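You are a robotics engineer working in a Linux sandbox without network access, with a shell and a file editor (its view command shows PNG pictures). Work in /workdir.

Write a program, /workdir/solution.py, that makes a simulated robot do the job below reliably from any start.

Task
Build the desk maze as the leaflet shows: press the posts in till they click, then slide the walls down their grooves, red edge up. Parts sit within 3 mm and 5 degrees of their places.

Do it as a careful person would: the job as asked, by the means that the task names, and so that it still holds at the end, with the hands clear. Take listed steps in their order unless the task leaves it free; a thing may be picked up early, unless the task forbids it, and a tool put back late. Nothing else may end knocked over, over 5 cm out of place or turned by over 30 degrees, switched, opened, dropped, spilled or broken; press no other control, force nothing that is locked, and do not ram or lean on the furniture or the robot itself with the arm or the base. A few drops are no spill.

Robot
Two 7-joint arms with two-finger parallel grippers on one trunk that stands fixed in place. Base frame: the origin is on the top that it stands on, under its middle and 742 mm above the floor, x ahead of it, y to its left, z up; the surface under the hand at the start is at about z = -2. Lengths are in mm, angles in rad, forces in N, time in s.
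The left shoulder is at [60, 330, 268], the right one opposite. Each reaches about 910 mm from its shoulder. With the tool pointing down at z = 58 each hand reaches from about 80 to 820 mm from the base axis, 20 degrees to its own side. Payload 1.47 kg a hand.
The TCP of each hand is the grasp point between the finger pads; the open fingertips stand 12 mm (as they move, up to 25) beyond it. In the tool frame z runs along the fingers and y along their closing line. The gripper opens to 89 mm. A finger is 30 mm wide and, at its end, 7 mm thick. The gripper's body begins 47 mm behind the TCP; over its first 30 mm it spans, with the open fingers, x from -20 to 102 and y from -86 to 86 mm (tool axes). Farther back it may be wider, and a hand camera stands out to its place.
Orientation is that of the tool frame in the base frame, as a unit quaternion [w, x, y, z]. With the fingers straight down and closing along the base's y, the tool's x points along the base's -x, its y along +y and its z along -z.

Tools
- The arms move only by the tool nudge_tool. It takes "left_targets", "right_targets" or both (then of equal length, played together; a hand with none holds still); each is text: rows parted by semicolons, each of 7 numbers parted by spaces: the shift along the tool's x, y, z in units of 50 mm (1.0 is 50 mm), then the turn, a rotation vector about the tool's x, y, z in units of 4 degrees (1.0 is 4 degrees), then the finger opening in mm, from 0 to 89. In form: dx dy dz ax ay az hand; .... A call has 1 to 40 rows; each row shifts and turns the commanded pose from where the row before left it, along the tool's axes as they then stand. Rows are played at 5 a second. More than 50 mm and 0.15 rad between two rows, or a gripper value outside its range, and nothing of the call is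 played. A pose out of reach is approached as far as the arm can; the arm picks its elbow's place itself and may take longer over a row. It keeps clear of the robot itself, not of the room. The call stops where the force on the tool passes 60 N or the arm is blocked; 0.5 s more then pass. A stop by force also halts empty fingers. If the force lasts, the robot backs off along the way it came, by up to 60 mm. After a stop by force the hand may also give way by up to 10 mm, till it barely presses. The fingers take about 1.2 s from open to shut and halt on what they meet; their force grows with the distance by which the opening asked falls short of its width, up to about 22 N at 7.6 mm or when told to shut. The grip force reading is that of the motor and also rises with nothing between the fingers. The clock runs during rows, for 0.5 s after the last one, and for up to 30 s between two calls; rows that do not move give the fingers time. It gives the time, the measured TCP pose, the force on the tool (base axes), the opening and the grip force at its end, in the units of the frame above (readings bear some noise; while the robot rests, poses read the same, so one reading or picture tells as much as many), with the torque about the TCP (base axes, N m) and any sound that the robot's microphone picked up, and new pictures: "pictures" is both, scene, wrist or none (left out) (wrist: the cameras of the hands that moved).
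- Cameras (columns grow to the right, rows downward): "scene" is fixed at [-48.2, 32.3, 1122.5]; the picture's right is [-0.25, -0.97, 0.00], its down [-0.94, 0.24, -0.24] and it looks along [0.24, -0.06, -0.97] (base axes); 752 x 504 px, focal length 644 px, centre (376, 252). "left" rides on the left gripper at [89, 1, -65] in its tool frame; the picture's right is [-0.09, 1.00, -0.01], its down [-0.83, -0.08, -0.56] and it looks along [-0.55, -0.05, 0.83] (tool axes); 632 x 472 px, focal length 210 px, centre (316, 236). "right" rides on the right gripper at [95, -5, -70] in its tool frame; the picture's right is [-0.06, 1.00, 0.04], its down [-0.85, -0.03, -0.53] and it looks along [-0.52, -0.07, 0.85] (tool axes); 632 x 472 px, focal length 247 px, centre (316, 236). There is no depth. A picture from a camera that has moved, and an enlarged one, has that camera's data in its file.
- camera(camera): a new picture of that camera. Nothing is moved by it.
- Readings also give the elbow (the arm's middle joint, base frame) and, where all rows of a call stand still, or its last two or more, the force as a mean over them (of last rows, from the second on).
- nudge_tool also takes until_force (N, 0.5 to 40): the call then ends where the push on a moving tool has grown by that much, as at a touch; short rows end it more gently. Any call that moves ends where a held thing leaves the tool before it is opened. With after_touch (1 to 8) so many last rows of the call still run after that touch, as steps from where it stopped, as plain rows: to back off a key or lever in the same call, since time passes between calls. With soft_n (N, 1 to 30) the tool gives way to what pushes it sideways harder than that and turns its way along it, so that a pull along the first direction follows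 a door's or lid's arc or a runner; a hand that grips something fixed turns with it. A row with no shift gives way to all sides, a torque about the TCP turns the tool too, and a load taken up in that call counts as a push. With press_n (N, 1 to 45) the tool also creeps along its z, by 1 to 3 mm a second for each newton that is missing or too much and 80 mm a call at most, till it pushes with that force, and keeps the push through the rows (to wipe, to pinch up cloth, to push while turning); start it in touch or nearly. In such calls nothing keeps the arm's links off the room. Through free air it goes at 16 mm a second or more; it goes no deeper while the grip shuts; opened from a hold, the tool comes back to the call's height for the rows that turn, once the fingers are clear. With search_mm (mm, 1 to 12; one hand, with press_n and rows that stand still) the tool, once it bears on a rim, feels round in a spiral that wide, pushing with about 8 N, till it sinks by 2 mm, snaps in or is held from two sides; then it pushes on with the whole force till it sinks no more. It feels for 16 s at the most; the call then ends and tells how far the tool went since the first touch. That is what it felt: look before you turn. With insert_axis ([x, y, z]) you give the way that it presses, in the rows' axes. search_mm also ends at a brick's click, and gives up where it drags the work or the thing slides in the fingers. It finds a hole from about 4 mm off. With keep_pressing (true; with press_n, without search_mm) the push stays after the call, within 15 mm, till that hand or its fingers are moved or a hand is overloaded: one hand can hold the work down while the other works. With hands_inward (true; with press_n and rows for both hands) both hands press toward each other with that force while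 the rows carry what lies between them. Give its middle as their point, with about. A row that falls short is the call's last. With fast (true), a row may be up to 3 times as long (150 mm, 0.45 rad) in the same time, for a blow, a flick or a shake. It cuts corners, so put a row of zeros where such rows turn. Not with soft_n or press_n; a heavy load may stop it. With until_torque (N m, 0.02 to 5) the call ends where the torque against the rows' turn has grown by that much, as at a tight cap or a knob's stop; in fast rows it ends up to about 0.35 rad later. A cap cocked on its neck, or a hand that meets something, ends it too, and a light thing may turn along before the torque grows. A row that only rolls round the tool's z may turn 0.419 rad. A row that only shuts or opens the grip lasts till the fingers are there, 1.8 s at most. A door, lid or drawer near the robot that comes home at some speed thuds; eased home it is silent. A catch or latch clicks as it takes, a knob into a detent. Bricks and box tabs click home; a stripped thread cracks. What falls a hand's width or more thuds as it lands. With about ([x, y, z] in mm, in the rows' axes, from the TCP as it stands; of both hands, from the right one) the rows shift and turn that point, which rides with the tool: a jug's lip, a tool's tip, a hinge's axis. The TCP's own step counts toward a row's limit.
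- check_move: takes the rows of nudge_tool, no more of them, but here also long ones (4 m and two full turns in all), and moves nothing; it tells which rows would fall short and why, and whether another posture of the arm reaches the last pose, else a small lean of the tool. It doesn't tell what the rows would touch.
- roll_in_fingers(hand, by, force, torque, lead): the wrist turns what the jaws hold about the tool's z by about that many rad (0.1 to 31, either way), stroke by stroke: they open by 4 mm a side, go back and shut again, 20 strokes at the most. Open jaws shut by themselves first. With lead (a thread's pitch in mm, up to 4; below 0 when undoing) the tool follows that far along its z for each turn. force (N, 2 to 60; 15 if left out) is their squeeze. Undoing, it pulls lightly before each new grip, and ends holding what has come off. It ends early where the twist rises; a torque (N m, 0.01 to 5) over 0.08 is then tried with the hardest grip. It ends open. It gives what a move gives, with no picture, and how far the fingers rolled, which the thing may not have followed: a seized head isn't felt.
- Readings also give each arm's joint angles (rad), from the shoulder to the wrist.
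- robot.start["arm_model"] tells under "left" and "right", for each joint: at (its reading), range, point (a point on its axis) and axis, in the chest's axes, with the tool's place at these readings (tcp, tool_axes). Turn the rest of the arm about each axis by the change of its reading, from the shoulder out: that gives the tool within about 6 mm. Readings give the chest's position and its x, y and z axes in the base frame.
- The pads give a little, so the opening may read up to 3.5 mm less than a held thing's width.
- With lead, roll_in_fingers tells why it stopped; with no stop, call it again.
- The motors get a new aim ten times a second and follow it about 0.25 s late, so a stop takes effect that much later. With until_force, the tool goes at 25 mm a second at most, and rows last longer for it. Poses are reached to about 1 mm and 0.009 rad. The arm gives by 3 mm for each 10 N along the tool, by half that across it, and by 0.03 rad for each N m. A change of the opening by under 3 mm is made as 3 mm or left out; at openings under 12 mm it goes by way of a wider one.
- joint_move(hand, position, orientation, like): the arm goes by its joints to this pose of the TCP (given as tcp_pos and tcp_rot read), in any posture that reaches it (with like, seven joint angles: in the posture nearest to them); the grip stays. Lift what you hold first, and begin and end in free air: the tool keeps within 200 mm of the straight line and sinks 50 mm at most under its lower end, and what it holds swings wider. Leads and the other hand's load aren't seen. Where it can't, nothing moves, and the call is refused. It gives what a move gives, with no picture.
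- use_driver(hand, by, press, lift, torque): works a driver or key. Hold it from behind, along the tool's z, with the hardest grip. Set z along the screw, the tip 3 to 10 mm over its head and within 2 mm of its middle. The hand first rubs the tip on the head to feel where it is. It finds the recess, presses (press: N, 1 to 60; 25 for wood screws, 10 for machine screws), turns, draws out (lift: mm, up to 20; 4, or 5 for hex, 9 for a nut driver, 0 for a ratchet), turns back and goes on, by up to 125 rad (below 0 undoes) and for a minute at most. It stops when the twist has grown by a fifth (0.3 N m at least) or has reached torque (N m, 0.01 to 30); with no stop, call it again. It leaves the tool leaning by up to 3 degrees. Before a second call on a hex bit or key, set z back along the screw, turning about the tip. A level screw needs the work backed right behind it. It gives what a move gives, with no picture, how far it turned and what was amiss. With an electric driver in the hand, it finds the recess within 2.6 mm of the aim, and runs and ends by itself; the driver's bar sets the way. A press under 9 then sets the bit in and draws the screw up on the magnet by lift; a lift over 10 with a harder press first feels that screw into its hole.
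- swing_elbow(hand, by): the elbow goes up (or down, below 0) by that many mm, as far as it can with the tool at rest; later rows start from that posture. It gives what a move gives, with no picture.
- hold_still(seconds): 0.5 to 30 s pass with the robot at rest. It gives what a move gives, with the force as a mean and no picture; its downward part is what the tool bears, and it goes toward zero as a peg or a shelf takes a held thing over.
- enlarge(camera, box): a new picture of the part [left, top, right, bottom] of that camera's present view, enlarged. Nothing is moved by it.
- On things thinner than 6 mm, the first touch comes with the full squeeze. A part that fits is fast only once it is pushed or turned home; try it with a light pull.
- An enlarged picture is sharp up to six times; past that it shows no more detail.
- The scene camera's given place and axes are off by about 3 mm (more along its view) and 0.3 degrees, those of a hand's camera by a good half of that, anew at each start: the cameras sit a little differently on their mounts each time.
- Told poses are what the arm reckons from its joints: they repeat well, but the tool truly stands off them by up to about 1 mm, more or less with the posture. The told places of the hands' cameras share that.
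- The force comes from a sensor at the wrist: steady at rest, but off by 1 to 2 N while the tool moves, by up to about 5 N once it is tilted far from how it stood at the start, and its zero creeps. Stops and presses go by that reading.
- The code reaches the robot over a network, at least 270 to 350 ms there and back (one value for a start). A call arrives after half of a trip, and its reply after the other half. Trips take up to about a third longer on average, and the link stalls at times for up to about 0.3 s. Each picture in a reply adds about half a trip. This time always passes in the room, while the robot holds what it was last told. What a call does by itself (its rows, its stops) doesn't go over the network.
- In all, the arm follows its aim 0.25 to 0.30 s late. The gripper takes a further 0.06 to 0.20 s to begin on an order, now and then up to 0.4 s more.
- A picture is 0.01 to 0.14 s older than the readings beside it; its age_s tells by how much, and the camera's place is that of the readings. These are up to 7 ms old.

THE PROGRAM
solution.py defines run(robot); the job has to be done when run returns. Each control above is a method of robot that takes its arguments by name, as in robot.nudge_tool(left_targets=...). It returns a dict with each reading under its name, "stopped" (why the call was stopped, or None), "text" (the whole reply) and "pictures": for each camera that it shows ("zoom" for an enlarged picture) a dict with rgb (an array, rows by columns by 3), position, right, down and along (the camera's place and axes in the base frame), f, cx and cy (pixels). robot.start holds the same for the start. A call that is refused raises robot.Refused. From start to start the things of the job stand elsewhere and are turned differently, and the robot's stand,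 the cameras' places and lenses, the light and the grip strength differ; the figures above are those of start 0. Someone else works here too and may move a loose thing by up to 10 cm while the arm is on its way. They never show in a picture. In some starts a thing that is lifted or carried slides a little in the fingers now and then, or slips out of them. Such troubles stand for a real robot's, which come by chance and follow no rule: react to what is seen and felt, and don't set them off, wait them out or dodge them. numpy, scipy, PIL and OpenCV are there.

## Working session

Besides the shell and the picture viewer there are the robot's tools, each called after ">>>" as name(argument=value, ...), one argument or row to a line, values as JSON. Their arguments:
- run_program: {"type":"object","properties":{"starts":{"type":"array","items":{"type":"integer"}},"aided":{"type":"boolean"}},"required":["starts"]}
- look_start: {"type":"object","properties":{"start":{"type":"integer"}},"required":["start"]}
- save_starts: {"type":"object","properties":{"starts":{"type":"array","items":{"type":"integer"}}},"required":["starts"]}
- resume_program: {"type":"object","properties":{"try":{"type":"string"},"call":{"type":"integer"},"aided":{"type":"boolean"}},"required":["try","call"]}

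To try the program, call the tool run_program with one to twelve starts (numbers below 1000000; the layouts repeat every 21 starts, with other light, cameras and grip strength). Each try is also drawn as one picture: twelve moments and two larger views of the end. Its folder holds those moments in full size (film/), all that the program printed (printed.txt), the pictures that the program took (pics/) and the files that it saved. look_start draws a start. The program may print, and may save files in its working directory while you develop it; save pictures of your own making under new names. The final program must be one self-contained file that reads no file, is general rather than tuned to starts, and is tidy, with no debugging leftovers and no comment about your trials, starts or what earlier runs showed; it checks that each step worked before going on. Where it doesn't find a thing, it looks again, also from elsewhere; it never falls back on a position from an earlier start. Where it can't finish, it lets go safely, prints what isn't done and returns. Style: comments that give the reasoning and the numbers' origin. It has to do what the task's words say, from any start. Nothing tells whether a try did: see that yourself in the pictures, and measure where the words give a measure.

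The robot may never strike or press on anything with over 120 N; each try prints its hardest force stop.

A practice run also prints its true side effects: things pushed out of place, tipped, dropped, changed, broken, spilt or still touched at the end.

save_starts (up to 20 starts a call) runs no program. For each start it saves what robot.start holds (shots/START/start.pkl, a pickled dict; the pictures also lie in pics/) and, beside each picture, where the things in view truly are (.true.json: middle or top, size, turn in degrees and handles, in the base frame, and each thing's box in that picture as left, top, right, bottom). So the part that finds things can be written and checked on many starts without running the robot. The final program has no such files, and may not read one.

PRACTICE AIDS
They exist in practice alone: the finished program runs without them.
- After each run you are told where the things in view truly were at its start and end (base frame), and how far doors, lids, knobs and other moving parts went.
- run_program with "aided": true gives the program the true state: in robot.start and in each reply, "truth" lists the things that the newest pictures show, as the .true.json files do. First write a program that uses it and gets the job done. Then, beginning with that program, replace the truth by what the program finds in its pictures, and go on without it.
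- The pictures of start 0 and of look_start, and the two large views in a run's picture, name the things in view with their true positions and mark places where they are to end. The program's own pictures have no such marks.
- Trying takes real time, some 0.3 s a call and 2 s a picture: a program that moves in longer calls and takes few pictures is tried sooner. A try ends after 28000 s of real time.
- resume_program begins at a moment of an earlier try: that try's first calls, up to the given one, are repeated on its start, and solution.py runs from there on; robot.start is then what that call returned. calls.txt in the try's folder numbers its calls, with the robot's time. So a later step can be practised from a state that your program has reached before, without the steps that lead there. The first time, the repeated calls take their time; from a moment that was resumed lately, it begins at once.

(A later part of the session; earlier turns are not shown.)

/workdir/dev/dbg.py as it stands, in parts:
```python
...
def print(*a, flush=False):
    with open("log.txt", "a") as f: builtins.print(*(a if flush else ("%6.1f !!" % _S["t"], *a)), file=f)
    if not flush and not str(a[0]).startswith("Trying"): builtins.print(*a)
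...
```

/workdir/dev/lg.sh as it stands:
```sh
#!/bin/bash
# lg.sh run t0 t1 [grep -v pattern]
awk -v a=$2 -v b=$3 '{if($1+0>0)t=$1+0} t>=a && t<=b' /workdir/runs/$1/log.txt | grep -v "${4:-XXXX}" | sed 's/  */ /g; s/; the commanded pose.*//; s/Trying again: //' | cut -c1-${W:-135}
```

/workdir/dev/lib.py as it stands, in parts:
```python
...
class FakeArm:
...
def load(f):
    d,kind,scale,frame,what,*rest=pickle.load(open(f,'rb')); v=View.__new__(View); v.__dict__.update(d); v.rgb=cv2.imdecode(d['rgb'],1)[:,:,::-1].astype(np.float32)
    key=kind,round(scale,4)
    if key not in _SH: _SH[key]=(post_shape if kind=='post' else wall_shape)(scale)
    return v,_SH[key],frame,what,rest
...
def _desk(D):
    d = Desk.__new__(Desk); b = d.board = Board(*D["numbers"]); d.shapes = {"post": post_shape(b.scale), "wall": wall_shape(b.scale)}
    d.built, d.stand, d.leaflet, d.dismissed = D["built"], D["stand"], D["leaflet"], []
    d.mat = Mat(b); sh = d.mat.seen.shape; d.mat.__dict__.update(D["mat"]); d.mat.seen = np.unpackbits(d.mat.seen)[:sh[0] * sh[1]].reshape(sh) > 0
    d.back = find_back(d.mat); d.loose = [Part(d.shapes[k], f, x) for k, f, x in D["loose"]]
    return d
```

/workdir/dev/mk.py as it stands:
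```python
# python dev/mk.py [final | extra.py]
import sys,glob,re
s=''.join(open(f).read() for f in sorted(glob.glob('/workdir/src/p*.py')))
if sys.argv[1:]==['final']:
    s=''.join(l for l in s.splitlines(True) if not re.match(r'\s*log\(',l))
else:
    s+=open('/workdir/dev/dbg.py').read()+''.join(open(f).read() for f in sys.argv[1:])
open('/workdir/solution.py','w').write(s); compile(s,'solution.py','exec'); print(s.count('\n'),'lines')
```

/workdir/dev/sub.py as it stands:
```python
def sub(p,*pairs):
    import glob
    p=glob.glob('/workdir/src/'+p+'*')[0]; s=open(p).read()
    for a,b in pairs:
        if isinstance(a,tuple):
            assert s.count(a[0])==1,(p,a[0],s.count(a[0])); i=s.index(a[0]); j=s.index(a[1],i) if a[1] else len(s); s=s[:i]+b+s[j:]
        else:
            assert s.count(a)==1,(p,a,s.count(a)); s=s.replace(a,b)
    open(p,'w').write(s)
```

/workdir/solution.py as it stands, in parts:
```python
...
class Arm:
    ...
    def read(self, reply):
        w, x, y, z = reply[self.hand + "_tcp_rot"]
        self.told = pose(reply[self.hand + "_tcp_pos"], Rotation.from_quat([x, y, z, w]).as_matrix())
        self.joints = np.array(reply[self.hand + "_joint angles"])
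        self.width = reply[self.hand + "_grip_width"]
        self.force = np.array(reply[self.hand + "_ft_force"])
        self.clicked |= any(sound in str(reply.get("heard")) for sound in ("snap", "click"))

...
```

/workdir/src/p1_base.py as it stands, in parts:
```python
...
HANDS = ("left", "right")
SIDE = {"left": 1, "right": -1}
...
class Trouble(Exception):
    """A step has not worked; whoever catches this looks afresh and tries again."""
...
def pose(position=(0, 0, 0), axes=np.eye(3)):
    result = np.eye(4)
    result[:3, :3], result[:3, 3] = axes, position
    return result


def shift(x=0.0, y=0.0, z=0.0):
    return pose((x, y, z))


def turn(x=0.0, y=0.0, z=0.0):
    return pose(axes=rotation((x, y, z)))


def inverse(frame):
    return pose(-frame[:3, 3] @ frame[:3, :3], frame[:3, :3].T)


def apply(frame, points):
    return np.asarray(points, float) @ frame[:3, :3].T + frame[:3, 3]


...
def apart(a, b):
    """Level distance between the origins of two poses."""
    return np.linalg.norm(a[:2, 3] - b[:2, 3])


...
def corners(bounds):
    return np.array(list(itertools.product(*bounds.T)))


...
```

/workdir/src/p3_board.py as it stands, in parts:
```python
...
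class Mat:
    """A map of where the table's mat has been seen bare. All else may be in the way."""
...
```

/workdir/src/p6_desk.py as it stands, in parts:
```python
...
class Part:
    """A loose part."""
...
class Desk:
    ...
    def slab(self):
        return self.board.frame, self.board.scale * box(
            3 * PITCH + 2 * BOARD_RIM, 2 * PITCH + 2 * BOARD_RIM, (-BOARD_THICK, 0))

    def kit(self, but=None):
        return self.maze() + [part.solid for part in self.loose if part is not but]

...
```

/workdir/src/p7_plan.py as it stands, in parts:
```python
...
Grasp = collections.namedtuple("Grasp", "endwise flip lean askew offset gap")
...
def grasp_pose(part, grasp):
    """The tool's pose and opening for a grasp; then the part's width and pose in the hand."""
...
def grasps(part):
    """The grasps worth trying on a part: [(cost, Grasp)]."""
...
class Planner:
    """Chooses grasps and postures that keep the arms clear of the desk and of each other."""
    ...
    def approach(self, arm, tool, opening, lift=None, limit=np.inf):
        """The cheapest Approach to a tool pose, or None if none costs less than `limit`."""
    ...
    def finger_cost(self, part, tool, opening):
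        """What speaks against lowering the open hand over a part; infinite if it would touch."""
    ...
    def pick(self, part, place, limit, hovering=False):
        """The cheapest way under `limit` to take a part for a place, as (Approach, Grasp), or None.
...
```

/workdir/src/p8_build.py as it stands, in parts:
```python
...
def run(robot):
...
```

```bash
cd /workdir/dev; diff -r ../src ../src_bak7 | head -40; cat > t52.py <<'EOF'
from lib import *
from lib import _desk
def setup(f):
    d=_desk(pickle.load(open(f,'rb')))
    st=pickle.load(open('/workdir/shots/0/start.pkl','rb')); pl=Planner({h:FakeArm(st,h) for h in HANDS}); pl.desk=d
    return d,pl
def show(d,marks=(),out='/workdir/view/a.png'):
    im=np.dstack([d.mat.seen*60,d.mat.seen*160,d.mat.seen*60]).astype(np.uint8)
    def px(p): return np.round((apply(inverse(d.mat.plane),p)[...,:2]+Mat.HALF)/Mat.STEP).astype(np.int32)
    for f,b in d.kit()+d.stand+[d.slab(),d.leaflet]: cv2.polylines(im,[cv2.convexHull(px(apply(f,corners(b))))],True,(0,0,255),1)
    for m in marks: cv2.circle(im,tuple(px(m).tolist()),4,(0,255,255),-1)
    cv2.imwrite(out,cv2.resize(im[::-1],None,fx=1.5,fy=1.5))
if __name__=='__main__':
    d,pl=setup('/workdir/runs/049_start250/state0641.pkl'); show(d,[(121,58,0),(304,-255,0)])
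EOF
python t52.py
```

```text
diff -r ../src/p3_board.py ../src_bak7/p3_board.py
21,22d20
<     # In glare, red and green reach the top of their range and the yellow pales to white.
<     green, yellow = greenness(smooth), np.maximum(yellowness(smooth), smooth[..., :2].min(2) > 240)
26c24
<                 for frame, a, b, fill, _ in patches(view, colour > level, z)
---
>                 for frame, a, b, fill, _ in patches(view, colour(smooth) > level, z)
30c28
<     for (start, a), (goal, b) in itertools.product(squares(green), squares(yellow)):
---
>     for (start, a), (goal, b) in itertools.product(squares(greenness), squares(yellowness)):
80c78
<         places = [(node, find_mark(view, guess, node, False, reach=PITCH / 4)) for node in SOCKETS]
---
>         places = [(node, find_mark(view, guess, node, False)) for node in SOCKETS]
```

View /workdir/view/a.png

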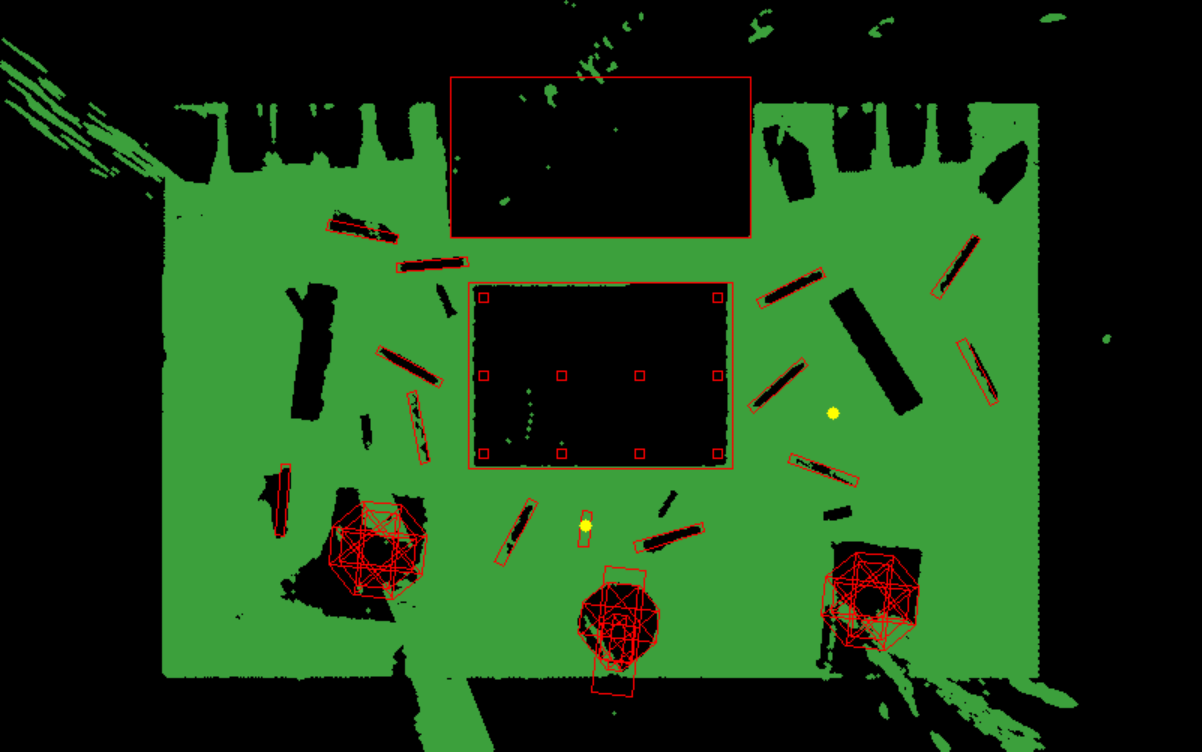

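```bash
cd /workdir/dev; grep -c retake_cost ../src/p7*.py; cat > ed.py <<'EOF'
from sub import sub
sub('p7',
('''        self.onward_costs = {}
''','''        self.onward_costs = {}
        self.spots_used = []  # for setting parts down
'''),
('''    def free_spot(self, arm):
        """An Approach for setting the held part down level on bare mat, with room around it."""''',
'''    def retake_cost(self, part, limit=6):
        """Of the best of all grasps on a part, by either hand and either way round; `limit` at the most."""
        for arm, (_, grasp) in itertools.product(self.arms.values(), sorted(grasps(part))[:2]):
            tool, opening, _, _ = grasp_pose(part, grasp)
            cost = self.finger_cost(part, tool, opening)
            if cost < limit and (way := self.approach(arm, tool, opening, limit=limit - cost)):
                limit = cost + way.cost
        return limit

    def free_spot(self, arm):
        """An Approach for setting the held part down level on bare mat, where it can be grasped well."""'''),
('''            spots.append((narrow / 6 + awkward / 20 + apart(pose(point), arm.tool) / 500, *point))''',
'''            used = sum(apart(pose(point), spot) < 60 for spot in self.spots_used)  # so as not to go in circles
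            spots.append((narrow / 6 + awkward / 20 + used + apart(pose(point), arm.tool) / 500, *point))'''),
('''                best, limit = way, cost + way.cost - 0.3
        if best is None:
            raise Trouble("there is no free spot on the table")
''','''                cost += way.cost + self.retake_cost(Part(shape, tool @ arm.held))
                if cost < limit:
                    best, limit = way, cost - 0.3
        if best is None:
            raise Trouble("there is no free spot on the table")
        self.spots_used.append(best.tool @ arm.held)
'''),
('best, limit = None, 20\n        for (cost, *point), yaw','best, limit = None, 26\n        for (cost, *point), yaw'))
EOF
python ed.py; cat > t53.py <<'EOF'
from t52 import *
from multiprocessing import Pool
def one(run):
    out=[]
    f=sorted(glob.glob(run+'/state*'))
    if len(f)<8: return out
    for kind,f in (('post',f[5]),('wall',f[9])):
      d,pl=setup(f); sh=d.shapes[kind]; place=(1,2) if kind=='post' else ((0,0),(1,0))
      d.loose=[p for p in d.loose if not (p.shape.kind=='post' and abs(p.frame[0,3]-121)<2)]
      for hand in HANDS:
        arm=pl.arms[hand]; pl.spots_used=[]
        if kind=='post': p=Part(sh,shift(300,SIDE[hand]*250,d.board.table+6)@turn(y=np.pi/2)); g=Grasp(False,1,-0.14,0,15,6.)
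        else: p=Part(sh,shift(300,SIDE[hand]*250,d.board.table+18)); g=Grasp(False,1,-0.6,0,42,6.)
        tool,o,w,held=grasp_pose(p,g); arm.part,arm.held,arm.width,arm.tool=p,held,w,shift(z=140)@tool
        t=time.time(); way=pl.free_spot(arm); t=time.time()-t; arm.part=None
        q=Part(sh,way.tool@held); d.loose.append(q); c=pl.pick(q,place,20); d.loose.remove(q)
        out.append(f'{run[-3:]} {kind} {hand:5} {q.frame[:2,3].round()} {t:.1f}s pick {c[0].cost:.1f} off {c[1].offset} lean {c[1].lean:.2f}')
    return out
with Pool(4) as p:
    for o in p.map(one,sorted(glob.glob('/workdir/runs/049_*'))): print(' | '.join(o))
EOF
time python t53.py
```

```text
0
231 post left  [320. 236.] 0.5s pick 0.6 off -15 lean 0.00 | 231 post right [ 357. -243.] 0.3s pick 0.6 off -15 lean 0.00 | 231 wall left  [320. 236.] 0.6s pick 0.6 off 0 lean 0.00 | 231 wall right [ 328. -274.] 0.4s pick 0.5 off 0 lean 0.00
232 post left  [484. 213.] 0.5s pick 0.9 off -15 lean 0.00 | 232 post right [ 343. -224.] 0.3s pick 0.6 off -15 lean 0.00 | 232 wall left  [345. 319.] 0.4s pick 0.6 off 0 lean 0.00 | 232 wall right [ 343. -224.] 0.3s pick 0.6 off 0 lean 0.00
233 post left  [ 299. -160.] 0.4s pick 0.6 off -15 lean 0.00 | 233 post right [ 299. -160.] 0.3s pick 0.6 off -15 lean 0.00 | 233 wall left  [ 447. -282.] 1.1s pick 0.8 off 0 lean 0.00 | 233 wall right [ 478. -252.] 0.5s pick 0.9 off 0 lean 0.00
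234 post left  [376. 267.] 0.3s pick 0.7 off -19 lean 0.00 | 234 post right [ 371. -246.] 0.4s pick 0.7 off -19 lean 0.00 | 234 wall left  [376. 267.] 0.3s pick 0.6 off 0 lean 0.00 | 234 wall right [ 375. -216.] 0.4s pick 0.7 off 0 lean 0.00

243 post left  [ 449. -252.] 0.7s pick 0.8 off -15 lean 0.00 | 243 post right [ 449. -252.] 0.6s pick 0.8 off -15 lean 0.00 | 243 wall left  [288. 277.] 1.2s pick 0.5 off 0 lean 0.00 | 243 wall right [ 449. -252.] 0.4s pick 0.8 off 0 lean 0.00
244 post left  [451. 202.] 0.6s pick 0.8 off -15 lean 0.00 | 244 post right [451. 202.] 0.7s pick 0.8 off -15 lean 0.00 | 244 wall left  [451. 202.] 0.2s pick 0.8 off 0 lean 0.00 | 244 wall right [451. 202.] 0.8s pick 0.8 off 0 lean 0.00
246 post left  [277. -28.] 0.3s pick 0.8 off -19 lean 0.00 | 246 post right [ 357. -301.] 0.2s pick 0.7 off -19 lean 0.00 | 246 wall left  [337. -30.] 0.3s pick 0.8 off 0 lean 0.00 | 246 wall right [ 358. -271.] 0.2s pick 0.6 off 0 lean 0.00
248 post left  [426. 186.] 0.2s pick 0.9 off -19 lean 0.00 | 248 post right [183.  16.] 0.5s pick 0.7 off -19 lean 0.00 | 248 wall left  [461. 211.] 0.2s pick 0.8 off 0 lean 0.00 | 248 wall right [480. 146.] 0.9s pick 0.9 off 0 lean 0.00
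249 post left  [167.  29.] 0.3s pick 0.6 off -15 lean 0.00 | 249 post right [ 372. -215.] 0.4s pick 0.7 off -15 lean 0.00 | 249 wall left  [167.  29.] 0.2s pick 0.6 off 0 lean 0.00 | 249 wall right [ 372. -215.] 0.1s pick 0.7 off 0 lean 0.00
250 post left  [ 304. -255.] 1.1s pick 0.5 off -15 lean 0.00 | 250 post right [ 304. -255.] 0.4s pick 0.5 off -15 lean 0.00 | 250 wall left  [365. 324.] 0.3s pick 0.6 off 0 lean 0.00 | 250 wall right [ 301. -225.] 0.4s pick 0.5 off 0 lean 0.00
256 post left  [383. 279.] 0.1s pick 0.7 off -15 lean 0.00 | 256 post right [358. 313.] 0.6s pick 0.6 off -15 lean 0.00 | 256 wall left  [383. 279.] 0.2s pick 0.7 off 0 lean 0.00 | 256 wall right [442. 270.] 0.4s pick 0.8 off 0 lean 0.00
real	0m14.326s
user	0m26.442s
sys	0m0.489s
```

```bash
cd /workdir/dev; python - <<'EOF'
from sub import sub
import glob
if 'Of the best of all grasps' in open(glob.glob('/workdir/src/p7*')[0]).read():
    sub('p7',('Of the best of all grasps on a part, by either hand','Of taking a part with the plainest grasp, by either hand'))
EOF
W=160 ./lg.sh 049_start256 480 960 | grep -E "fetch|take |set down|!!|BUILT|drag" | cut -c1-140; echo; W=160 ./lg.sh 049_start246 800 930 | grep -E "fetch|take |set down|!!|BUILT|drag|gripped" | cut -c1-140; python mk.py final; python chk.py; grep -n -i -E "log\(|trial|start [0-9]|debug|open\(|pickle|truth" ../solution.py | grep -v "np.log"
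```

```text
 548.3 BUILT post (1,1) 
 548.3 fetch post [112.6 235.3 6.67] left 4.57 (False,0,-0.44,0.00,-12,6.00) 0 [1.06 -0.76 -0.00 2.90 0.00 1.43 0.01] 
 568.5 take left 8.75 (False,1,-0.61,0.00,0,6.00) 0 
 593.6 set down [382.8 293.6 31.0] 
 605.8 fetch post [382.8 279.1 6.67] left 1.05 (False,0,0.00,0.00,-15,6.00) 0 [0.20 -0.35 -0.00 2.66 -0.00 0.83 -1.37] 
 611.4 take left 1.05 (False,0,0.00,0.00,-15,6.00) 0 
 678.2 BUILT post (2,1) 
 678.2 fetch post [487.3 -427.8 6.67] right 5.38 (False,0,0.00,0.00,15,6.00) 0 [-0.20 -0.02 0.00 2.33 -0.00 0.83 0.85] 
 698.8 take right 0.88 (False,1,0.00,0.00,-15,6.00) 0 
 767.6 BUILT post (3,1) 
 767.6 fetch post [142.1 -411.9 6.67] right 10.33 (True,1,-0.61,0.00,11,6.00) 0 [-0.95 -0.59 0.00 2.84 0.06 1.50 0.08] 
 788.6 fetch post [140.7 -414.4 6.77] right 8.97 (False,1,0.61,0.00,-8,6.00) 0 [-0.37 -0.85 0.40 2.97 -0.10 1.45 2.45] 
 801.2 take right 7.78 (False,1,0.61,0.00,-8,6.00) 0 
 810.5 !! the right hand cannot get down to a post
 810.5 fetch post [265.8 -283.2 6.67] right 3.16 (False,0,0.14,0.00,-12,6.00) 0 [0.28 -0.81 0.00 2.93 -0.09 1.13 2.59] 
 818.8 take right 2.16 (False,0,0.14,0.00,-15,6.00) 0 
 882.0 BUILT post (1,2) 
 882.0 fetch post [140.9 -414.3 6.75] right 9.79 (False,1,0.61,0.00,-8,3.00) 0 [-0.37 -0.85 0.40 2.97 -0.09 1.45 2.45] 
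 901.4 take right 9.85 (False,1,0.61,0.00,-8,3.00) 0 
 913.4 !! the right hand cannot get down to a post
 913.4 fetch post [140.9 -414.1 6.75] right 11.25 (True,0,-0.61,0.00,-11,6.00) 0 [-0.90 -0.58 0.00 2.83 0.06 1.50 0.09] 
 927.3 take right 11.25 (True,0,-0.61,0.00,-11,6.00) 0 
 954.4 set down [415.3 299.9 29.5] 

 815.7 take right 2.20 (False,0,0.00,0.00,-19,6.00) 0 
 834.9 !! the fingers came down on something
 837.1 fetch post [352.5 -212.4 1.44] left 7.32 (False,1,0.00,0.00,-19,6.00) 0 [1.04 0.58 -0.00 1.51 -0.00 1.05 -1.62] 
 847.1 take left 7.33 (False,1,0.00,0.00,-19,6.00) 0 
 869.1 !! the fingers came down on something
 871.4 fetch post [352.8 -213.2 1.01] right 11.29 (True,0,0.00,-0.21,0,6.00) 0 [0.38 -0.37 0.00 2.71 0.00 0.81 1.69] 
 885.3 take right 9.90 (True,0,0.00,-0.21,11,6.00) 0 
 912.5 gripped 1.16 42.20 42.03 [1.83 0.35 3.70] 
 914.5 set down [361.4 -95.2 18.0] 
 930.0 fetch post [365.1 -91.4 -1.97] left 1.11 (False,0,0.00,0.00,-19,6.00) 0 [0.96 0.32 -0.00 1.92 -0.00 0.91 -0.61] 
2169 lines
unused globals []
unknown attrs ['HALF', 'Refused', 'STEP', '_replace', 'arm', 'askew', 'camera', 'check_move', 'endwise', 'enlarge', 'gap', 'hover', 'joint_move', 'lean', 'nudge_tool', 'start', 'suppress', 'x']
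unused defs ['__init__', 'run']
long lines []
1959:        for trial in (0, 0.8, -0.8, 1.7, -1.7, 2.6, -2.6):
1962:                arm.glide(shift(*(trial * seat[:2, 0] - error), 4) @ arm.offset @ arm.aim, step=4.0)
```

```bash
cd /workdir/dev; sed -i 's/\btrial\b/probe/g' ../src/p8*.py; python mk.py final; python chk.py | tail -1; rm -rf ../src_bak8; cp -r ../src ../src_bak8; md5sum ../solution.py; df -h /workdir | tail -1
```

```text
2169 lines
long lines []
304094e56212e214a29d0e38e6bc21bf  ../solution.py
/dev/vda        252G   18G   65G  21% /
```

>>> run_program(
  starts=[241,250,257,258,259,260,261,262,263,264,265,266],
)

```text
start 241: the program ran to its end; ended at 1508 s after 747 calls; force stops 0; side effects: none; picture: runs/050_start241/film.png
truly, at the start (base frame, mm): short wall middle [108.0, 182.0, 11.0], turned -177.0 degrees; short wall middle [41.0, -127.0, 11.0], turned -7.0 degrees; short wall middle [204.0, 275.0, 11.0], turned 38.0 degrees; short wall middle [423.0, -421.0, 11.0], turned -138.0 degrees; short wall middle [382.0, 434.0, 11.0], turned -92.0 degrees; short wall middle [237.0, -305.0, 11.0], turned -50.0 degrees; short wall middle [345.0, 246.0, 11.0], turned -151.0 degrees; short wall middle [427.0, 145.0, 11.0], turned 151.0 degrees; short wall middle [353.0, -326.0, 11.0], turned 121.0 degrees; short wall middle [527.0, 240.0, 11.0], turned 157.0 degrees; short wall middle [351.0, -510.0, 11.0], turned -15.0 degrees; grooved post middle [285.0, 436.0, -1.0], turned 106.0 degrees; grooved post middle [546.0, 312.0, -1.0], turned -4.0 degrees; grooved post middle [485.0, 424.0, -1.0], turned 67.0 degrees; grooved post middle [530.0, 184.0, -1.0], turned -158.0 degrees; grooved post middle [256.0, -230.0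, -1.0], turned 152.0 degrees
truly, at the end (base frame, mm): short wall middle [190.0, -126.0, 28.0], turned 79.0 degrees; short wall middle [225.0, 71.0, 28.0], turned -100.0 degrees; short wall middle [207.0, -28.0, 28.0], turned -100.0 degrees; short wall middle [386.0, -161.0, 28.0], turned -101.0 degrees; short wall middle [422.0, 35.0, 28.0], turned -100.0 degrees; short wall middle [327.0, -201.0, 28.0], turned -10.0 degrees; short wall middle [346.0, -104.0, 28.0], turned 170.0 degrees; short wall middle [382.0, 92.0, 28.0], turned -10.0 degrees; short wall middle [284.0, 110.0, 28.0], turned 170.0 degrees; short wall middle [265.0, 13.0, 28.0], turned 170.0 degrees; short wall middle [230.0, -184.0, 28.0], turned 170.0 degrees; short wall middle [404.0, -64.0, 28.0], turned 80.0 degrees; grooved post middle [217.0, 21.0, 24.0], turned 170.0 degrees; grooved post middle [333.0, 101.0, 24.0], turned 170.0 degrees; grooved post middle [199.0, -77.0, 24.0], turned 169.0 degrees; grooved post middle [315.0, 3.0, 24.0], turned 169.0 degrees
The maze is built.

start 250: the program ran to its end; ended at 1713 s after 787 calls; force stops 0; side effects: none; picture: runs/050_start250/film.png
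truly, at the start (base frame, mm): short wall middle [228.0, 292.0, 12.0], turned -162.0 degrees; short wall middle [463.0, -183.0, 12.0], turned 123.0 degrees; short wall middle [102.0, 150.0, 12.0], turned -23.0 degrees; short wall middle [333.0, -178.0, 12.0], turned 137.0 degrees; short wall middle [446.0, 296.0, 12.0], turned -79.0 degrees; short wall middle [117.0, -55.0, 12.0], turned 112.0 degrees; short wall middle [379.0, -442.0, 12.0], turned 34.0 degrees; short wall middle [308.0, 313.0, 12.0], turned -113.0 degrees; short wall middle [227.0, -250.0, 12.0], turned 77.0 degrees; short wall middle [479.0, 393.0, 12.0], turned 84.0 degrees; short wall middle [515.0, -397.0, 12.0], turned -29.0 degrees; grooved post middle [214.0, 361.0, -1.0], turned -178.0 degrees; grooved post middle [373.0, 467.0, 3.0], turned 89.0 degrees; grooved post middle [387.0, 375.0, -1.0], turned 4.0 degrees; grooved post middle [401.0, 276.0, -1.0], turned 21.0 degrees; grooved post middle [158.0, -45.0, -1.0], turned 144.0 degrees
truly, at the end (base frame, mm): short wall middle [356.0, 219.0, 30.0], turned -174.0 degrees; short wall middle [252.0, 209.0, 30.0], turned -174.0 degrees; short wall middle [217.0, 49.0, 30.0], turned -84.0 degrees; short wall middle [377.0, 13.0, 30.0], turned -174.0 degrees; short wall middle [424.0, 70.0, 30.0], turned -85.0 degrees; short wall middle [206.0, 152.0, 30.0], turned 96.0 degrees; short wall middle [227.0, -55.0, 30.0], turned -84.0 degrees; short wall middle [413.0, 173.0, 30.0], turned 96.0 degrees; short wall middle [264.0, 106.0, 30.0], turned -174.0 degrees; short wall middle [387.0, -91.0, 30.0], turned -174.0 degrees; short wall middle [434.0, -34.0, 30.0], turned 96.0 degrees; short wall middle [284.0, -101.0, 30.0], turned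 6.0 degrees; grooved post middle [336.0, -96.0, 25.0], turned -174.0 degrees; grooved post middle [429.0, 18.0, 25.0], turned -175.0 degrees; grooved post middle [222.0, -3.0, 25.0], turned -175.0 degrees; grooved post middle [325.0, 7.0, 25.0], turned -174.0 degrees
Trying again: the fingers came down on something
Trying again: the fingers came down on something
The maze is built.

start 257: the program ran to its end; ended at 1825 s after 809 calls; force stops 0; side effects: none; picture: runs/050_start257/film.png
truly, at the start (base frame, mm): short wall middle [372.0, 261.0, 11.0], turned -60.0 degrees; short wall middle [293.0, -239.0, 11.0], turned -53.0 degrees; short wall middle [450.0, 261.0, 11.0], turned -6.0 degrees; short wall middle [138.0, 39.0, 11.0], turned 35.0 degrees; short wall middle [59.0, 162.0, 11.0], turned -173.0 degrees; short wall middle [95.0, -96.0, 11.0], turned 164.0 degrees; short wall middle [583.0, 217.0, 11.0], turned 145.0 degrees; short wall middle [461.0, -340.0, 11.0], turned -136.0 degrees; short wall middle [429.0, 412.0, 11.0], turned 177.0 degrees; short wall middle [289.0, -508.0, 11.0], turned -25.0 degrees; short wall middle [234.0, 240.0, 11.0], turned -26.0 degrees; short wall middle [405.0, -245.0, 11.0], turned -47.0 degrees; grooved post middle [497.0, 181.0, 0.0], turned 41.0 degrees; grooved post middle [449.0, 211.0, 0.0], turned 101.0 degrees; grooved post middle [504.0, 121.0, 0.0], turned -63.0 degrees; grooved post middle [568.0, 348.0, 0.0], turned -64.0 degrees
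truly, at the end (base frame, mm): short wall middle [432.0, 45.0, 26.0], turned -100.0 degrees; short wall middle [289.0, 22.0, 26.0], turned -10.0 degrees; short wall middle [304.0, 113.0, 26.0], turned -10.0 degrees; short wall middle [347.0, -172.0, 26.0], turned -10.0 degrees; short wall middle [221.0, -104.0, 26.0], turned 80.0 degrees; short wall middle [394.0, 98.0, 26.0], turned 170.0 degrees; short wall middle [236.0, -14.0, 26.0], turned 80.0 degrees; short wall middle [258.0, -156.0, 26.0], turned -10.0 degrees; short wall middle [401.0, -134.0, 26.0], turned 80.0 degrees; short wall middle [363.0, -82.0, 26.0], turned -10.0 degrees; short wall middle [252.0, 75.0, 26.0], turned -100.0 degrees; short wall middle [416.0, -45.0, 26.0], turned -100.0 degrees; grooved post middle [334.0, 15.0, 22.0], turned 170.0 degrees; grooved post middle [229.0, -59.0, 22.0], turned 170.0 degrees; grooved post middle [318.0, -74.0, 22.0], turned 170.0 degrees; grooved post middle [349.0, 105.0, 22.0], turned 170.0 degrees
Trying again: there is no post where one was seen
Trying again: stopped (right hand): the held thing left the tool; the commanded pose is now the measured one
A post has slipped out of the right hand.
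Trying again: stopped in row 4 (left hand): the held thing left the tool; the commanded pose is now the measured one
A wall has slipped out of the left hand.
Trying again: the fingers came down on something
The maze is built.

start 258: the program ran to its end; ended at 1493 s after 722 calls; force stops 0; side effects: none; picture: runs/050_start258/film.png
truly, at the start (base frame, mm): short wall middle [357.0, 285.0, 16.0], turned 124.0 degrees; short wall middle [458.0, -342.0, 16.0], turned 67.0 degrees; short wall middle [258.0, 441.0, 16.0], turned 91.0 degrees; short wall middle [133.0, -175.0, 16.0], turned 136.0 degrees; short wall middle [84.0, 120.0, 16.0], turned -89.0 degrees; short wall middle [154.0, -237.0, 16.0], turned -13.0 degrees; short wall middle [405.0, 499.0, 16.0], turned 106.0 degrees; short wall middle [264.0, -428.0, 16.0], turned -127.0 degrees; short wall middle [468.0, 289.0, 16.0], turned 82.0 degrees; short wall middle [453.0, -193.0, 16.0], turned -74.0 degrees; short wall middle [574.0, 351.0, 16.0], turned 179.0 degrees; short wall middle [532.0, -220.0, 16.0], turned 26.0 degrees; grooved post middle [136.0, 255.0, 4.0], turned -109.0 degrees; grooved post middle [329.0, 483.0, 4.0], turned -39.0 degrees; grooved post middle [239.0, 303.0, 4.0], turned 44.0 degrees; grooved post middle [608.0, 423.0, 4.0], turned 152.0 degrees
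truly, at the end (base frame, mm): short wall middle [306.0, 87.0, 32.0], turned 175.0 degrees; short wall middle [443.0, 27.0, 32.0], turned 84.0 degrees; short wall middle [453.0, 121.0, 32.0], turned 84.0 degrees; short wall middle [254.0, 45.0, 32.0], turned 84.0 degrees; short wall middle [263.0, 139.0, 32.0], turned -96.0 degrees; short wall middle [244.0, -50.0, 32.0], turned 84.0 degrees; short wall middle [392.0, -16.0, 32.0], turned -6.0 degrees; short wall middle [287.0, -101.0, 32.0], turned -6.0 degrees; short wall middle [434.0, -69.0, 32.0], turned 84.0 degrees; short wall middle [314.0, 182.0, 32.0], turned -6.0 degrees; short wall middle [409.0, 173.0, 32.0], turned 174.0 degrees; short wall middle [381.0, -111.0, 32.0], turned 174.0 degrees; grooved post middle [448.0, 73.0, 28.0], turned 174.0 degrees; grooved post middle [258.0, 92.0, 28.0], turned 174.0 degrees; grooved post middle [344.0, -12.0, 28.0], turned 174.0 degrees; grooved post middle [249.0, -3.0, 28.0], turned 174.0 degrees
Trying again: the fingers have missed the post
Trying again: there is no post where one was seen
The maze is built.

start 259: the program ran to its end; ended at 1743 s after 783 calls; force stops 0; side effects: none; picture: runs/050_start259/film.png
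truly, at the start (base frame, mm): short wall middle [214.0, 360.0, 14.0], turned -174.0 degrees; short wall middle [189.0, -221.0, 14.0], turned 169.0 degrees; short wall middle [128.0, 200.0, 14.0], turned 151.0 degrees; short wall middle [599.0, -257.0, 14.0], turned -175.0 degrees; short wall middle [185.0, -30.0, 14.0], turned 97.0 degrees; short wall middle [314.0, -128.0, 14.0], turned -58.0 degrees; short wall middle [196.0, 569.0, 14.0], turned 108.0 degrees; short wall middle [556.0, -124.0, 14.0], turned -23.0 degrees; short wall middle [139.0, 457.0, 14.0], turned 153.0 degrees; short wall middle [137.0, -118.0, 14.0], turned -153.0 degrees; short wall middle [437.0, 415.0, 14.0], turned -64.0 degrees; short wall middle [319.0, -344.0, 14.0], turned 148.0 degrees; grooved post middle [168.0, 292.0, 2.0], turned 138.0 degrees; grooved post middle [429.0, 558.0, 2.0], turned -87.0 degrees; grooved post middle [473.0, 454.0, 2.0], turned 177.0 degrees; grooved post middle [203.0, 405.0, 2.0], turned -9.0 degrees
truly, at the end (base frame, mm): short wall middle [377.0, 279.0, 31.0], turned -171.0 degrees; short wall middle [240.0, 206.0, 31.0], turned 99.0 degrees; short wall middle [256.0, 108.0, 31.0], turned 100.0 degrees; short wall middle [330.0, -28.0, 31.0], turned -170.0 degrees; short wall middle [434.0, 239.0, 31.0], turned 100.0 degrees; short wall middle [451.0, 142.0, 31.0], turned -80.0 degrees; short wall middle [411.0, 85.0, 31.0], turned 9.0 degrees; short wall middle [427.0, -12.0, 31.0], turned 9.0 degrees; short wall middle [273.0, 12.0, 31.0], turned -80.0 degrees; short wall middle [280.0, 263.0, 31.0], turned -170.0 degrees; short wall middle [467.0, 44.0, 31.0], turned -80.0 degrees; short wall middle [296.0, 166.0, 31.0], turned -170.0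 degrees; grooved post middle [442.0, 190.0, 27.0], turned -171.0 degrees; grooved post middle [265.0, 60.0, 27.0], turned -170.0 degrees; grooved post middle [345.0, 174.0, 27.0], turned -170.0 degrees; grooved post middle [362.0, 77.0, 27.0], turned -170.0 degrees
Trying again: the fingers came down on something
The maze is built.

start 260: the program ran to its end; ended at 1478 s after 708 calls; force stops 0; side effects: none; picture: runs/050_start260/film.png
truly, at the start (base frame, mm): short wall middle [87.0, -209.0, 10.0], turned -158.0 degrees; short wall middle [488.0, 510.0, 10.0], turned -115.0 degrees; short wall middle [570.0, -203.0, 10.0], turned 41.0 degrees; short wall middle [192.0, 123.0, 10.0], turned -95.0 degrees; short wall middle [113.0, -89.0, 10.0], turned -5.0 degrees; short wall middle [386.0, 389.0, 10.0], turned -6.0 degrees; short wall middle [190.0, -296.0, 10.0], turned 127.0 degrees; short wall middle [321.0, 597.0, 10.0], turned 11.0 degrees; short wall middle [304.0, -123.0, 10.0], turned 83.0 degrees; short wall middle [550.0, 425.0, 10.0], turned -177.0 degrees; short wall middle [139.0, 100.0, 10.0], turned 92.0 degrees; grooved post middle [251.0, 296.0, -2.0], turned 127.0 degrees; grooved post middle [212.0, 369.0, -2.0], turned -121.0 degrees; grooved post middle [117.0, 185.0, -2.0], turned -128.0 degrees; grooved post middle [459.0, 303.0, -2.0], turned 150.0 degrees; grooved post middle [360.0, -334.0, -2.0], turned 156.0 degrees
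truly, at the end (base frame, mm): short wall middle [257.0, 190.0, 25.0], turned -87.0 degrees; short wall middle [267.0, 3.0, 25.0], turned 93.0 degrees; short wall middle [316.0, -41.0, 25.0], turned -177.0 degrees; short wall middle [408.0, -37.0, 25.0], turned -177.0 degrees; short wall middle [404.0, 56.0, 25.0], turned 3.0 degrees; short wall middle [301.0, 239.0, 25.0], turned 3.0 degrees; short wall middle [449.0, 106.0, 25.0], turned -87.0 degrees; short wall middle [261.0, 97.0, 25.0], turned 93.0 degrees; short wall middle [453.0, 12.0, 25.0], turned -87.0 degrees; short wall middle [444.0, 199.0, 25.0], turned 93.0 degrees; short wall middle [395.0, 243.0, 25.0], turned -177.0 degrees; short wall middle [306.0, 146.0, 25.0], turned -177.0 degrees; grooved post middle [446.0, 152.0, 22.0], turned -178.0 degrees; grooved post middle [451.0, 59.0, 22.0], turned -177.0 degrees; grooved post middle [362.0, -39.0, 22.0], turned -177.0 degrees; grooved post middle [357.0, 55.0, 22.0], turned -178.0 degrees
The maze is built.

start 261: the program ran to its end; ended at 1803 s after 799 calls; force stops 0; side effects: none; picture: runs/050_start261/film.png
truly, at the start (base frame, mm): short wall middle [264.0, 288.0, 13.0], turned -64.0 degrees; short wall middle [448.0, -185.0, 13.0], turned -11.0 degrees; short wall middle [168.0, 298.0, 13.0], turned -9.0 degrees; short wall middle [421.0, -295.0, 13.0], turned 3.0 degrees; short wall middle [529.0, 329.0, 13.0], turned -72.0 degrees; short wall middle [152.0, -272.0, 13.0], turned 97.0 degrees; short wall middle [350.0, 492.0, 13.0], turned -153.0 degrees; short wall middle [124.0, -51.0, 13.0], turned 97.0 degrees; short wall middle [402.0, 273.0, 13.0], turned 101.0 degrees; short wall middle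 [421.0, -250.0, 13.0], turned 6.0 degrees; short wall middle [466.0, 347.0, 13.0], turned -82.0 degrees; short wall middle [534.0, -129.0, 13.0], turned -84.0 degrees; grooved post middle [458.0, 250.0, 0.0], turned 149.0 degrees; grooved post middle [200.0, 451.0, 0.0], turned 131.0 degrees; grooved post middle [157.0, 390.0, 0.0], turned 178.0 degrees; grooved post middle [146.0, 194.0, 0.0], turned 15.0 degrees
truly, at the end (base frame, mm): short wall middle [291.0, 160.0, 30.0], turned 6.0 degrees; short wall middle [325.0, -145.0, 30.0], turned 6.0 degrees; short wall middle [246.0, 102.0, 30.0], turned -83.0 degrees; short wall middle [449.0, 126.0, 30.0], turned 96.0 degrees; short wall middle [392.0, 170.0, 30.0], turned -174.0 degrees; short wall middle [257.0, 1.0, 30.0], turned 97.0 degrees; short wall middle [302.0, 58.0, 30.0], turned -174.0 degrees; short wall middle [427.0, -133.0, 30.0], turned -173.0 degrees; short wall middle [416.0, -32.0, 30.0], turned 6.0 degrees; short wall middle [461.0, 24.0, 30.0], turned 96.0 degrees; short wall middle [472.0, -77.0, 30.0], turned -84.0 degrees; short wall middle [268.0, -100.0, 30.0], turned -84.0 degrees; grooved post middle [364.0, -38.0, 26.0], turned -174.0 degrees; grooved post middle [376.0, -139.0, 26.0], turned 97.0 degrees; grooved post middle [466.0, -26.0, 26.0], turned -174.0 degrees; grooved post middle [454.0, 75.0, 26.0], turned 96.0 degrees
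Trying again: stopped in row 4 (right hand): the held thing left the tool; the commanded pose is now the measured one
A wall has slipped out of the right hand.
Trying again: the wall has turned in the fingers
The maze is built.

start 262: the program ran to its end; ended at 1499 s after 723 calls; force stops 0; side effects: none; picture: runs/050_start262/film.png
truly, at the start (base frame, mm): short wall middle [108.0, 182.0, 11.0], turned -177.0 degrees; short wall middle [41.0, -127.0, 11.0], turned -7.0 degrees; short wall middle [204.0, 275.0, 11.0], turned 38.0 degrees; short wall middle [423.0, -421.0, 11.0], turned -138.0 degrees; short wall middle [382.0, 434.0, 11.0], turned -92.0 degrees; short wall middle [237.0, -305.0, 11.0], turned -50.0 degrees; short wall middle [345.0, 246.0, 11.0], turned -151.0 degrees; short wall middle [191.0, -507.0, 11.0], turned -150.0 degrees; short wall middle [427.0, 145.0, 11.0], turned 151.0 degrees; short wall middle [353.0, -326.0, 11.0], turned 121.0 degrees; short wall middle [527.0, 240.0, 11.0], turned 157.0 degrees; short wall middle [351.0, -510.0, 11.0], turned -15.0 degrees; grooved post middle [285.0, 436.0, -1.0], turned 106.0 degrees; grooved post middle [546.0, 312.0, -1.0], turned -4.0 degrees; grooved post middle [485.0, 424.0, -1.0], turned 67.0 degrees; grooved post middle [530.0, 184.0, -1.0], turned -158.0 degrees
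truly, at the end (base frame, mm): short wall middle [188.0, -128.0, 28.0], turned 80.0 degrees; short wall middle [223.0, 69.0, 28.0], turned -100.0 degrees; short wall middle [205.0, -29.0, 28.0], turned 80.0 degrees; short wall middle [384.0, -161.0, 28.0], turned -100.0 degrees; short wall middle [419.0, 35.0, 28.0], turned -100.0 degrees; short wall middle [326.0, -201.0, 28.0], turned -10.0 degrees; short wall middle [344.0, -104.0, 28.0], turned 170.0 degrees; short wall middle [378.0, 92.0, 28.0], turned -10.0 degrees; short wall middle [280.0, 110.0, 28.0], turned 170.0 degrees; short wall middle [262.0, 12.0, 28.0], turned 170.0 degrees; short wall middle [228.0, -185.0, 28.0], turned 170.0 degrees; short wall middle [402.0, -64.0, 28.0], turned 80.0 degrees; grooved post middle [214.0, 20.0, 24.0], turned 170.0 degrees; grooved post middle [329.0, 101.0, 24.0], turned 170.0 degrees; grooved post middle [196.0, -78.0, 24.0], turned 170.0 degrees; grooved post middle [312.0, 3.0, 24.0], turned 169.0 degrees
The maze is built.

start 263: the program ran to its end; ended at 1458 s after 719 calls; force stops 0; side effects: none; picture: runs/050_start263/film.png
truly, at the start (base frame, mm): short wall middle [125.0, 141.0, 9.0], turned 74.0 degrees; short wall middle [498.0, -239.0, 9.0], turned -168.0 degrees; short wall middle [324.0, 319.0, 9.0], turned 30.0 degrees; short wall middle [301.0, -221.0, 9.0], turned -98.0 degrees; short wall middle [166.0, 284.0, 9.0], turned -20.0 degrees; short wall middle [146.0, 23.0, 9.0], turned 151.0 degrees; short wall middle [479.0, 532.0, 9.0], turned 151.0 degrees; short wall middle [492.0, -293.0, 9.0], turned 7.0 degrees; short wall middle [260.0, 488.0, 9.0], turned 8.0 degrees; short wall middle [555.0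, 329.0, 9.0], turned 115.0 degrees; short wall middle [353.0, -455.0, 9.0], turned 177.0 degrees; grooved post middle [475.0, 296.0, -3.0], turned 152.0 degrees; grooved post middle [480.0, 227.0, -3.0], turned 93.0 degrees; grooved post middle [553.0, 403.0, -3.0], turned -28.0 degrees; grooved post middle [554.0, 243.0, -3.0], turned 43.0 degrees; grooved post middle [95.0, -190.0, -3.0], turned -154.0 degrees
truly, at the end (base frame, mm): short wall middle [258.0, 136.0, 24.0], turned 82.0 degrees; short wall middle [246.0, 44.0, 24.0], turned -98.0 degrees; short wall middle [377.0, -19.0, 24.0], turned -8.0 degrees; short wall middle [441.0, 112.0, 24.0], turned -97.0 degrees; short wall middle [234.0, -47.0, 24.0], turned 83.0 degrees; short wall middle [417.0, -71.0, 24.0], turned -97.0 degrees; short wall middle [400.0, 164.0, 24.0], turned 173.0 degrees; short wall middle [274.0, -98.0, 24.0], turned -7.0 degrees; short wall middle [297.0, 84.0, 24.0], turned 172.0 degrees; short wall middle [309.0, 176.0, 24.0], turned 172.0 degrees; short wall middle [366.0, -111.0, 24.0], turned -7.0 degrees; short wall middle [428.0, 20.0, 24.0], turned -98.0 degrees; grooved post middle [355.0, 170.0, 20.0], turned 172.0 degrees; grooved post middle [343.0, 78.0, 20.0], turned 172.0 degrees; grooved post middle [331.0, -13.0, 20.0], turned 172.0 degrees; grooved post middle [435.0, 66.0, 20.0], turned 172.0 degrees
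Trying again: the fingers have missed the post
Trying again: there is no post where one was seen
Trying again: the wall has turned in the fingers
The maze is built.

start 264: the program ran to its end; ended at 1580 s after 742 calls; force stops 0; side effects: none; picture: runs/050_start264/film.png
truly, at the start (base frame, mm): short wall middle [486.0, 339.0, 12.0], turned 51.0 degrees; short wall middle [244.0, -267.0, 12.0], turned -77.0 degrees; short wall middle [211.0, 437.0, 12.0], turned 112.0 degrees; short wall middle [132.0, 13.0, 12.0], turned 162.0 degrees; short wall middle [104.0, 181.0, 12.0], turned 72.0 degrees; short wall middle [538.0, -273.0, 12.0], turned -124.0 degrees; short wall middle [371.0, 456.0, 12.0], turned 44.0 degrees; short wall middle [367.0, 296.0, 12.0], turned 19.0 degrees; short wall middle [46.0, -230.0, 12.0], turned 39.0 degrees; short wall middle [488.0, 243.0, 12.0], turned -158.0 degrees; short wall middle [359.0, -295.0, 12.0], turned -123.0 degrees; grooved post middle [218.0, 288.0, -1.0], turned -139.0 degrees; grooved post middle [285.0, 265.0, -1.0], turned -170.0 degrees; grooved post middle [356.0, 248.0, -1.0], turned 166.0 degrees; grooved post middle [183.0, 223.0, -1.0], turned 173.0 degrees; grooved post middle [76.0, -121.0, -1.0], turned -2.0 degrees
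truly, at the end (base frame, mm): short wall middle [435.0, -73.0, 29.0], turned 95.0 degrees; short wall middle [389.0, -127.0, 29.0], turned -176.0 degrees; short wall middle [219.0, 112.0, 29.0], turned 94.0 degrees; short wall middle [288.0, -135.0, 29.0], turned -176.0 degrees; short wall middle [366.0, 173.0, 29.0], turned 5.0 degrees; short wall middle [265.0, 165.0, 29.0], turned 4.0 degrees; short wall middle [428.0, 27.0, 29.0], turned -86.0 degrees; short wall middle [273.0, 66.0, 29.0], turned 4.0 degrees; short wall middle [420.0, 128.0, 29.0], turned 94.0 degrees; short wall middle [235.0, -88.0, 29.0], turned -85.0 degrees; short wall middle [227.0, 11.0, 29.0], turned 94.0 degrees; short wall middle [380.0, -27.0, 29.0], turned 4.0 degrees; grooved post middle [338.0, -131.0, 25.0], turned 94.0 degrees; grooved post middle [231.0, -38.0, 25.0], turned -176.0 degrees; grooved post middle [316.0, 169.0, 25.0], turned -176.0 degrees; grooved post middle [331.0, -31.0, 25.0], turned -176.0 degrees
Trying again: stopped in row 5 (right hand): the held thing left the tool; the commanded pose is now the measured one
A wall has slipped out of the right hand.
The maze is built.

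start 265: the program ran to its end; ended at 1396 s after 703 calls; force stops 0; side effects: none; picture: runs/050_start265/film.png
truly, at the start (base frame, mm): short wall middle [121.0, -46.0, 11.0], turned 2.0 degrees; short wall middle [205.0, -348.0, 11.0], turned -100.0 degrees; short wall middle [166.0, 93.0, 11.0], turned -75.0 degrees; short wall middle [298.0, -352.0, 11.0], turned 176.0 degrees; short wall middle [79.0, 228.0, 11.0], turned -140.0 degrees; short wall middle [322.0, -405.0, 11.0], turned -157.0 degrees; short wall middle [484.0, -6.0, 11.0], turned 80.0 degrees; short wall middle [82.0, -205.0, 11.0], turned 89.0 degrees; short wall middle [366.0, 152.0, 11.0], turned 151.0 degrees; short wall middle [132.0, -148.0, 11.0], turned 86.0 degrees; short wall middle [536.0, 122.0, 11.0], turned -2.0 degrees; short wall middle [451.0, -489.0, 11.0], turned -4.0 degrees; grooved post middle [327.0, 118.0, -2.0], turned 24.0 degrees; grooved post middle [442.0, 103.0, -2.0], turned -52.0 degrees; grooved post middle [339.0, 338.0, -2.0], turned 44.0 degrees; grooved post middle [280.0, 239.0, -2.0], turned -136.0 degrees
truly, at the end (base frame, mm): short wall middle [256.0, -256.0, 28.0], turned -5.0 degrees; short wall middle [210.0, -201.0, 28.0], turned -95.0 degrees; short wall middle [368.0, -164.0, 28.0], turned -5.0 degrees; short wall middle [275.0, -51.0, 28.0], turned 174.0 degrees; short wall middle [219.0, -98.0, 28.0], turned 85.0 degrees; short wall middle [434.0, -14.0, 28.0], turned -95.0 degrees; short wall middle [387.0, 42.0, 28.0], turned 175.0 degrees; short wall middle [358.0, -266.0, 28.0], turned -5.0 degrees; short wall middle [425.0, -117.0, 28.0], turned 85.0 degrees; short wall middle [284.0, 51.0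, 28.0], turned -5.0 degrees; short wall middle [229.0, 5.0, 28.0], turned 85.0 degrees; short wall middle [415.0, -220.0, 28.0], turned 85.0 degrees; grooved post middle [317.0, -159.0, 24.0], turned 175.0 degrees; grooved post middle [429.0, -66.0, 24.0], turned 175.0 degrees; grooved post middle [214.0, -149.0, 24.0], turned 175.0 degrees; grooved post middle [307.0, -261.0, 24.0], turned 175.0 degrees
Trying again: the post has turned in the fingers
The maze is built.

start 266: the program ran to its end; ended at 1523 s after 741 calls; force stops 0; side effects: none; picture: runs/050_start266/film.png
truly, at the start (base frame, mm): short wall middle [197.0, 320.0, 10.0], turned 49.0 degrees; short wall middle [448.0, -200.0, 10.0], turned 29.0 degrees; short wall middle [266.0, -197.0, 10.0], turned 173.0 degrees; short wall middle [318.0, 566.0, 10.0], turned -94.0 degrees; short wall middle [364.0, -162.0, 10.0], turned -94.0 degrees; short wall middle [294.0, 311.0, 10.0], turned 151.0 degrees; short wall middle [309.0, -434.0, 10.0], turned -6.0 degrees; short wall middle [198.0, -324.0, 10.0], turned -102.0 degrees; short wall middle [399.0, 366.0, 10.0], turned 114.0 degrees; short wall middle [476.0, -39.0, 10.0], turned -82.0 degrees; grooved post middle [485.0, 380.0, -2.0], turned 40.0 degrees; grooved post middle [127.0, 150.0, -2.0], turned -49.0 degrees; grooved post middle [442.0, 168.0, -2.0], turned 91.0 degrees; grooved post middle [440.0, 442.0, -2.0], turned -36.0 degrees; grooved post middle [430.0, -384.0, -2.0], turned -51.0 degrees; grooved post middle [579.0, -155.0, -2.0], turned -3.0 degrees
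truly, at the end (base frame, mm): short wall middle [202.0, 150.0, 27.0], turned -80.0 degrees; short wall middle [296.0, -89.0, 27.0], turned 10.0 degrees; short wall middle [220.0, 51.0, 27.0], turned -80.0 degrees; short wall middle [377.0, 28.0, 27.0], turned -170.0 degrees; short wall middle [242.0, 208.0, 27.0], turned 10.0 degrees; short wall middle [435.0, -12.0, 27.0], turned -80.0 degrees; short wall middle [260.0, 109.0, 27.0], turned -170.0 degrees; short wall middle [400.0, 185.0, 27.0], turned 100.0 degrees; short wall middle [341.0, 226.0, 27.0], turned 10.0 degrees; short wall middle [238.0, -48.0, 27.0], turned -80.0 degrees; short wall middle [418.0, 86.0, 27.0], turned 100.0 degrees; short wall middle [395.0, -71.0, 27.0], turned 10.0 degrees; grooved post middle [409.0, 136.0, 23.0], turned -170.0 degrees; grooved post middle [328.0, 19.0, 23.0], turned -170.0 degrees; grooved post middle [346.0, -80.0, 23.0], turned -170.0 degrees; grooved post middle [229.0, 1.0, 23.0], turned -170.0 degrees
Trying again: there is no post where one was seen
The maze is built.
```

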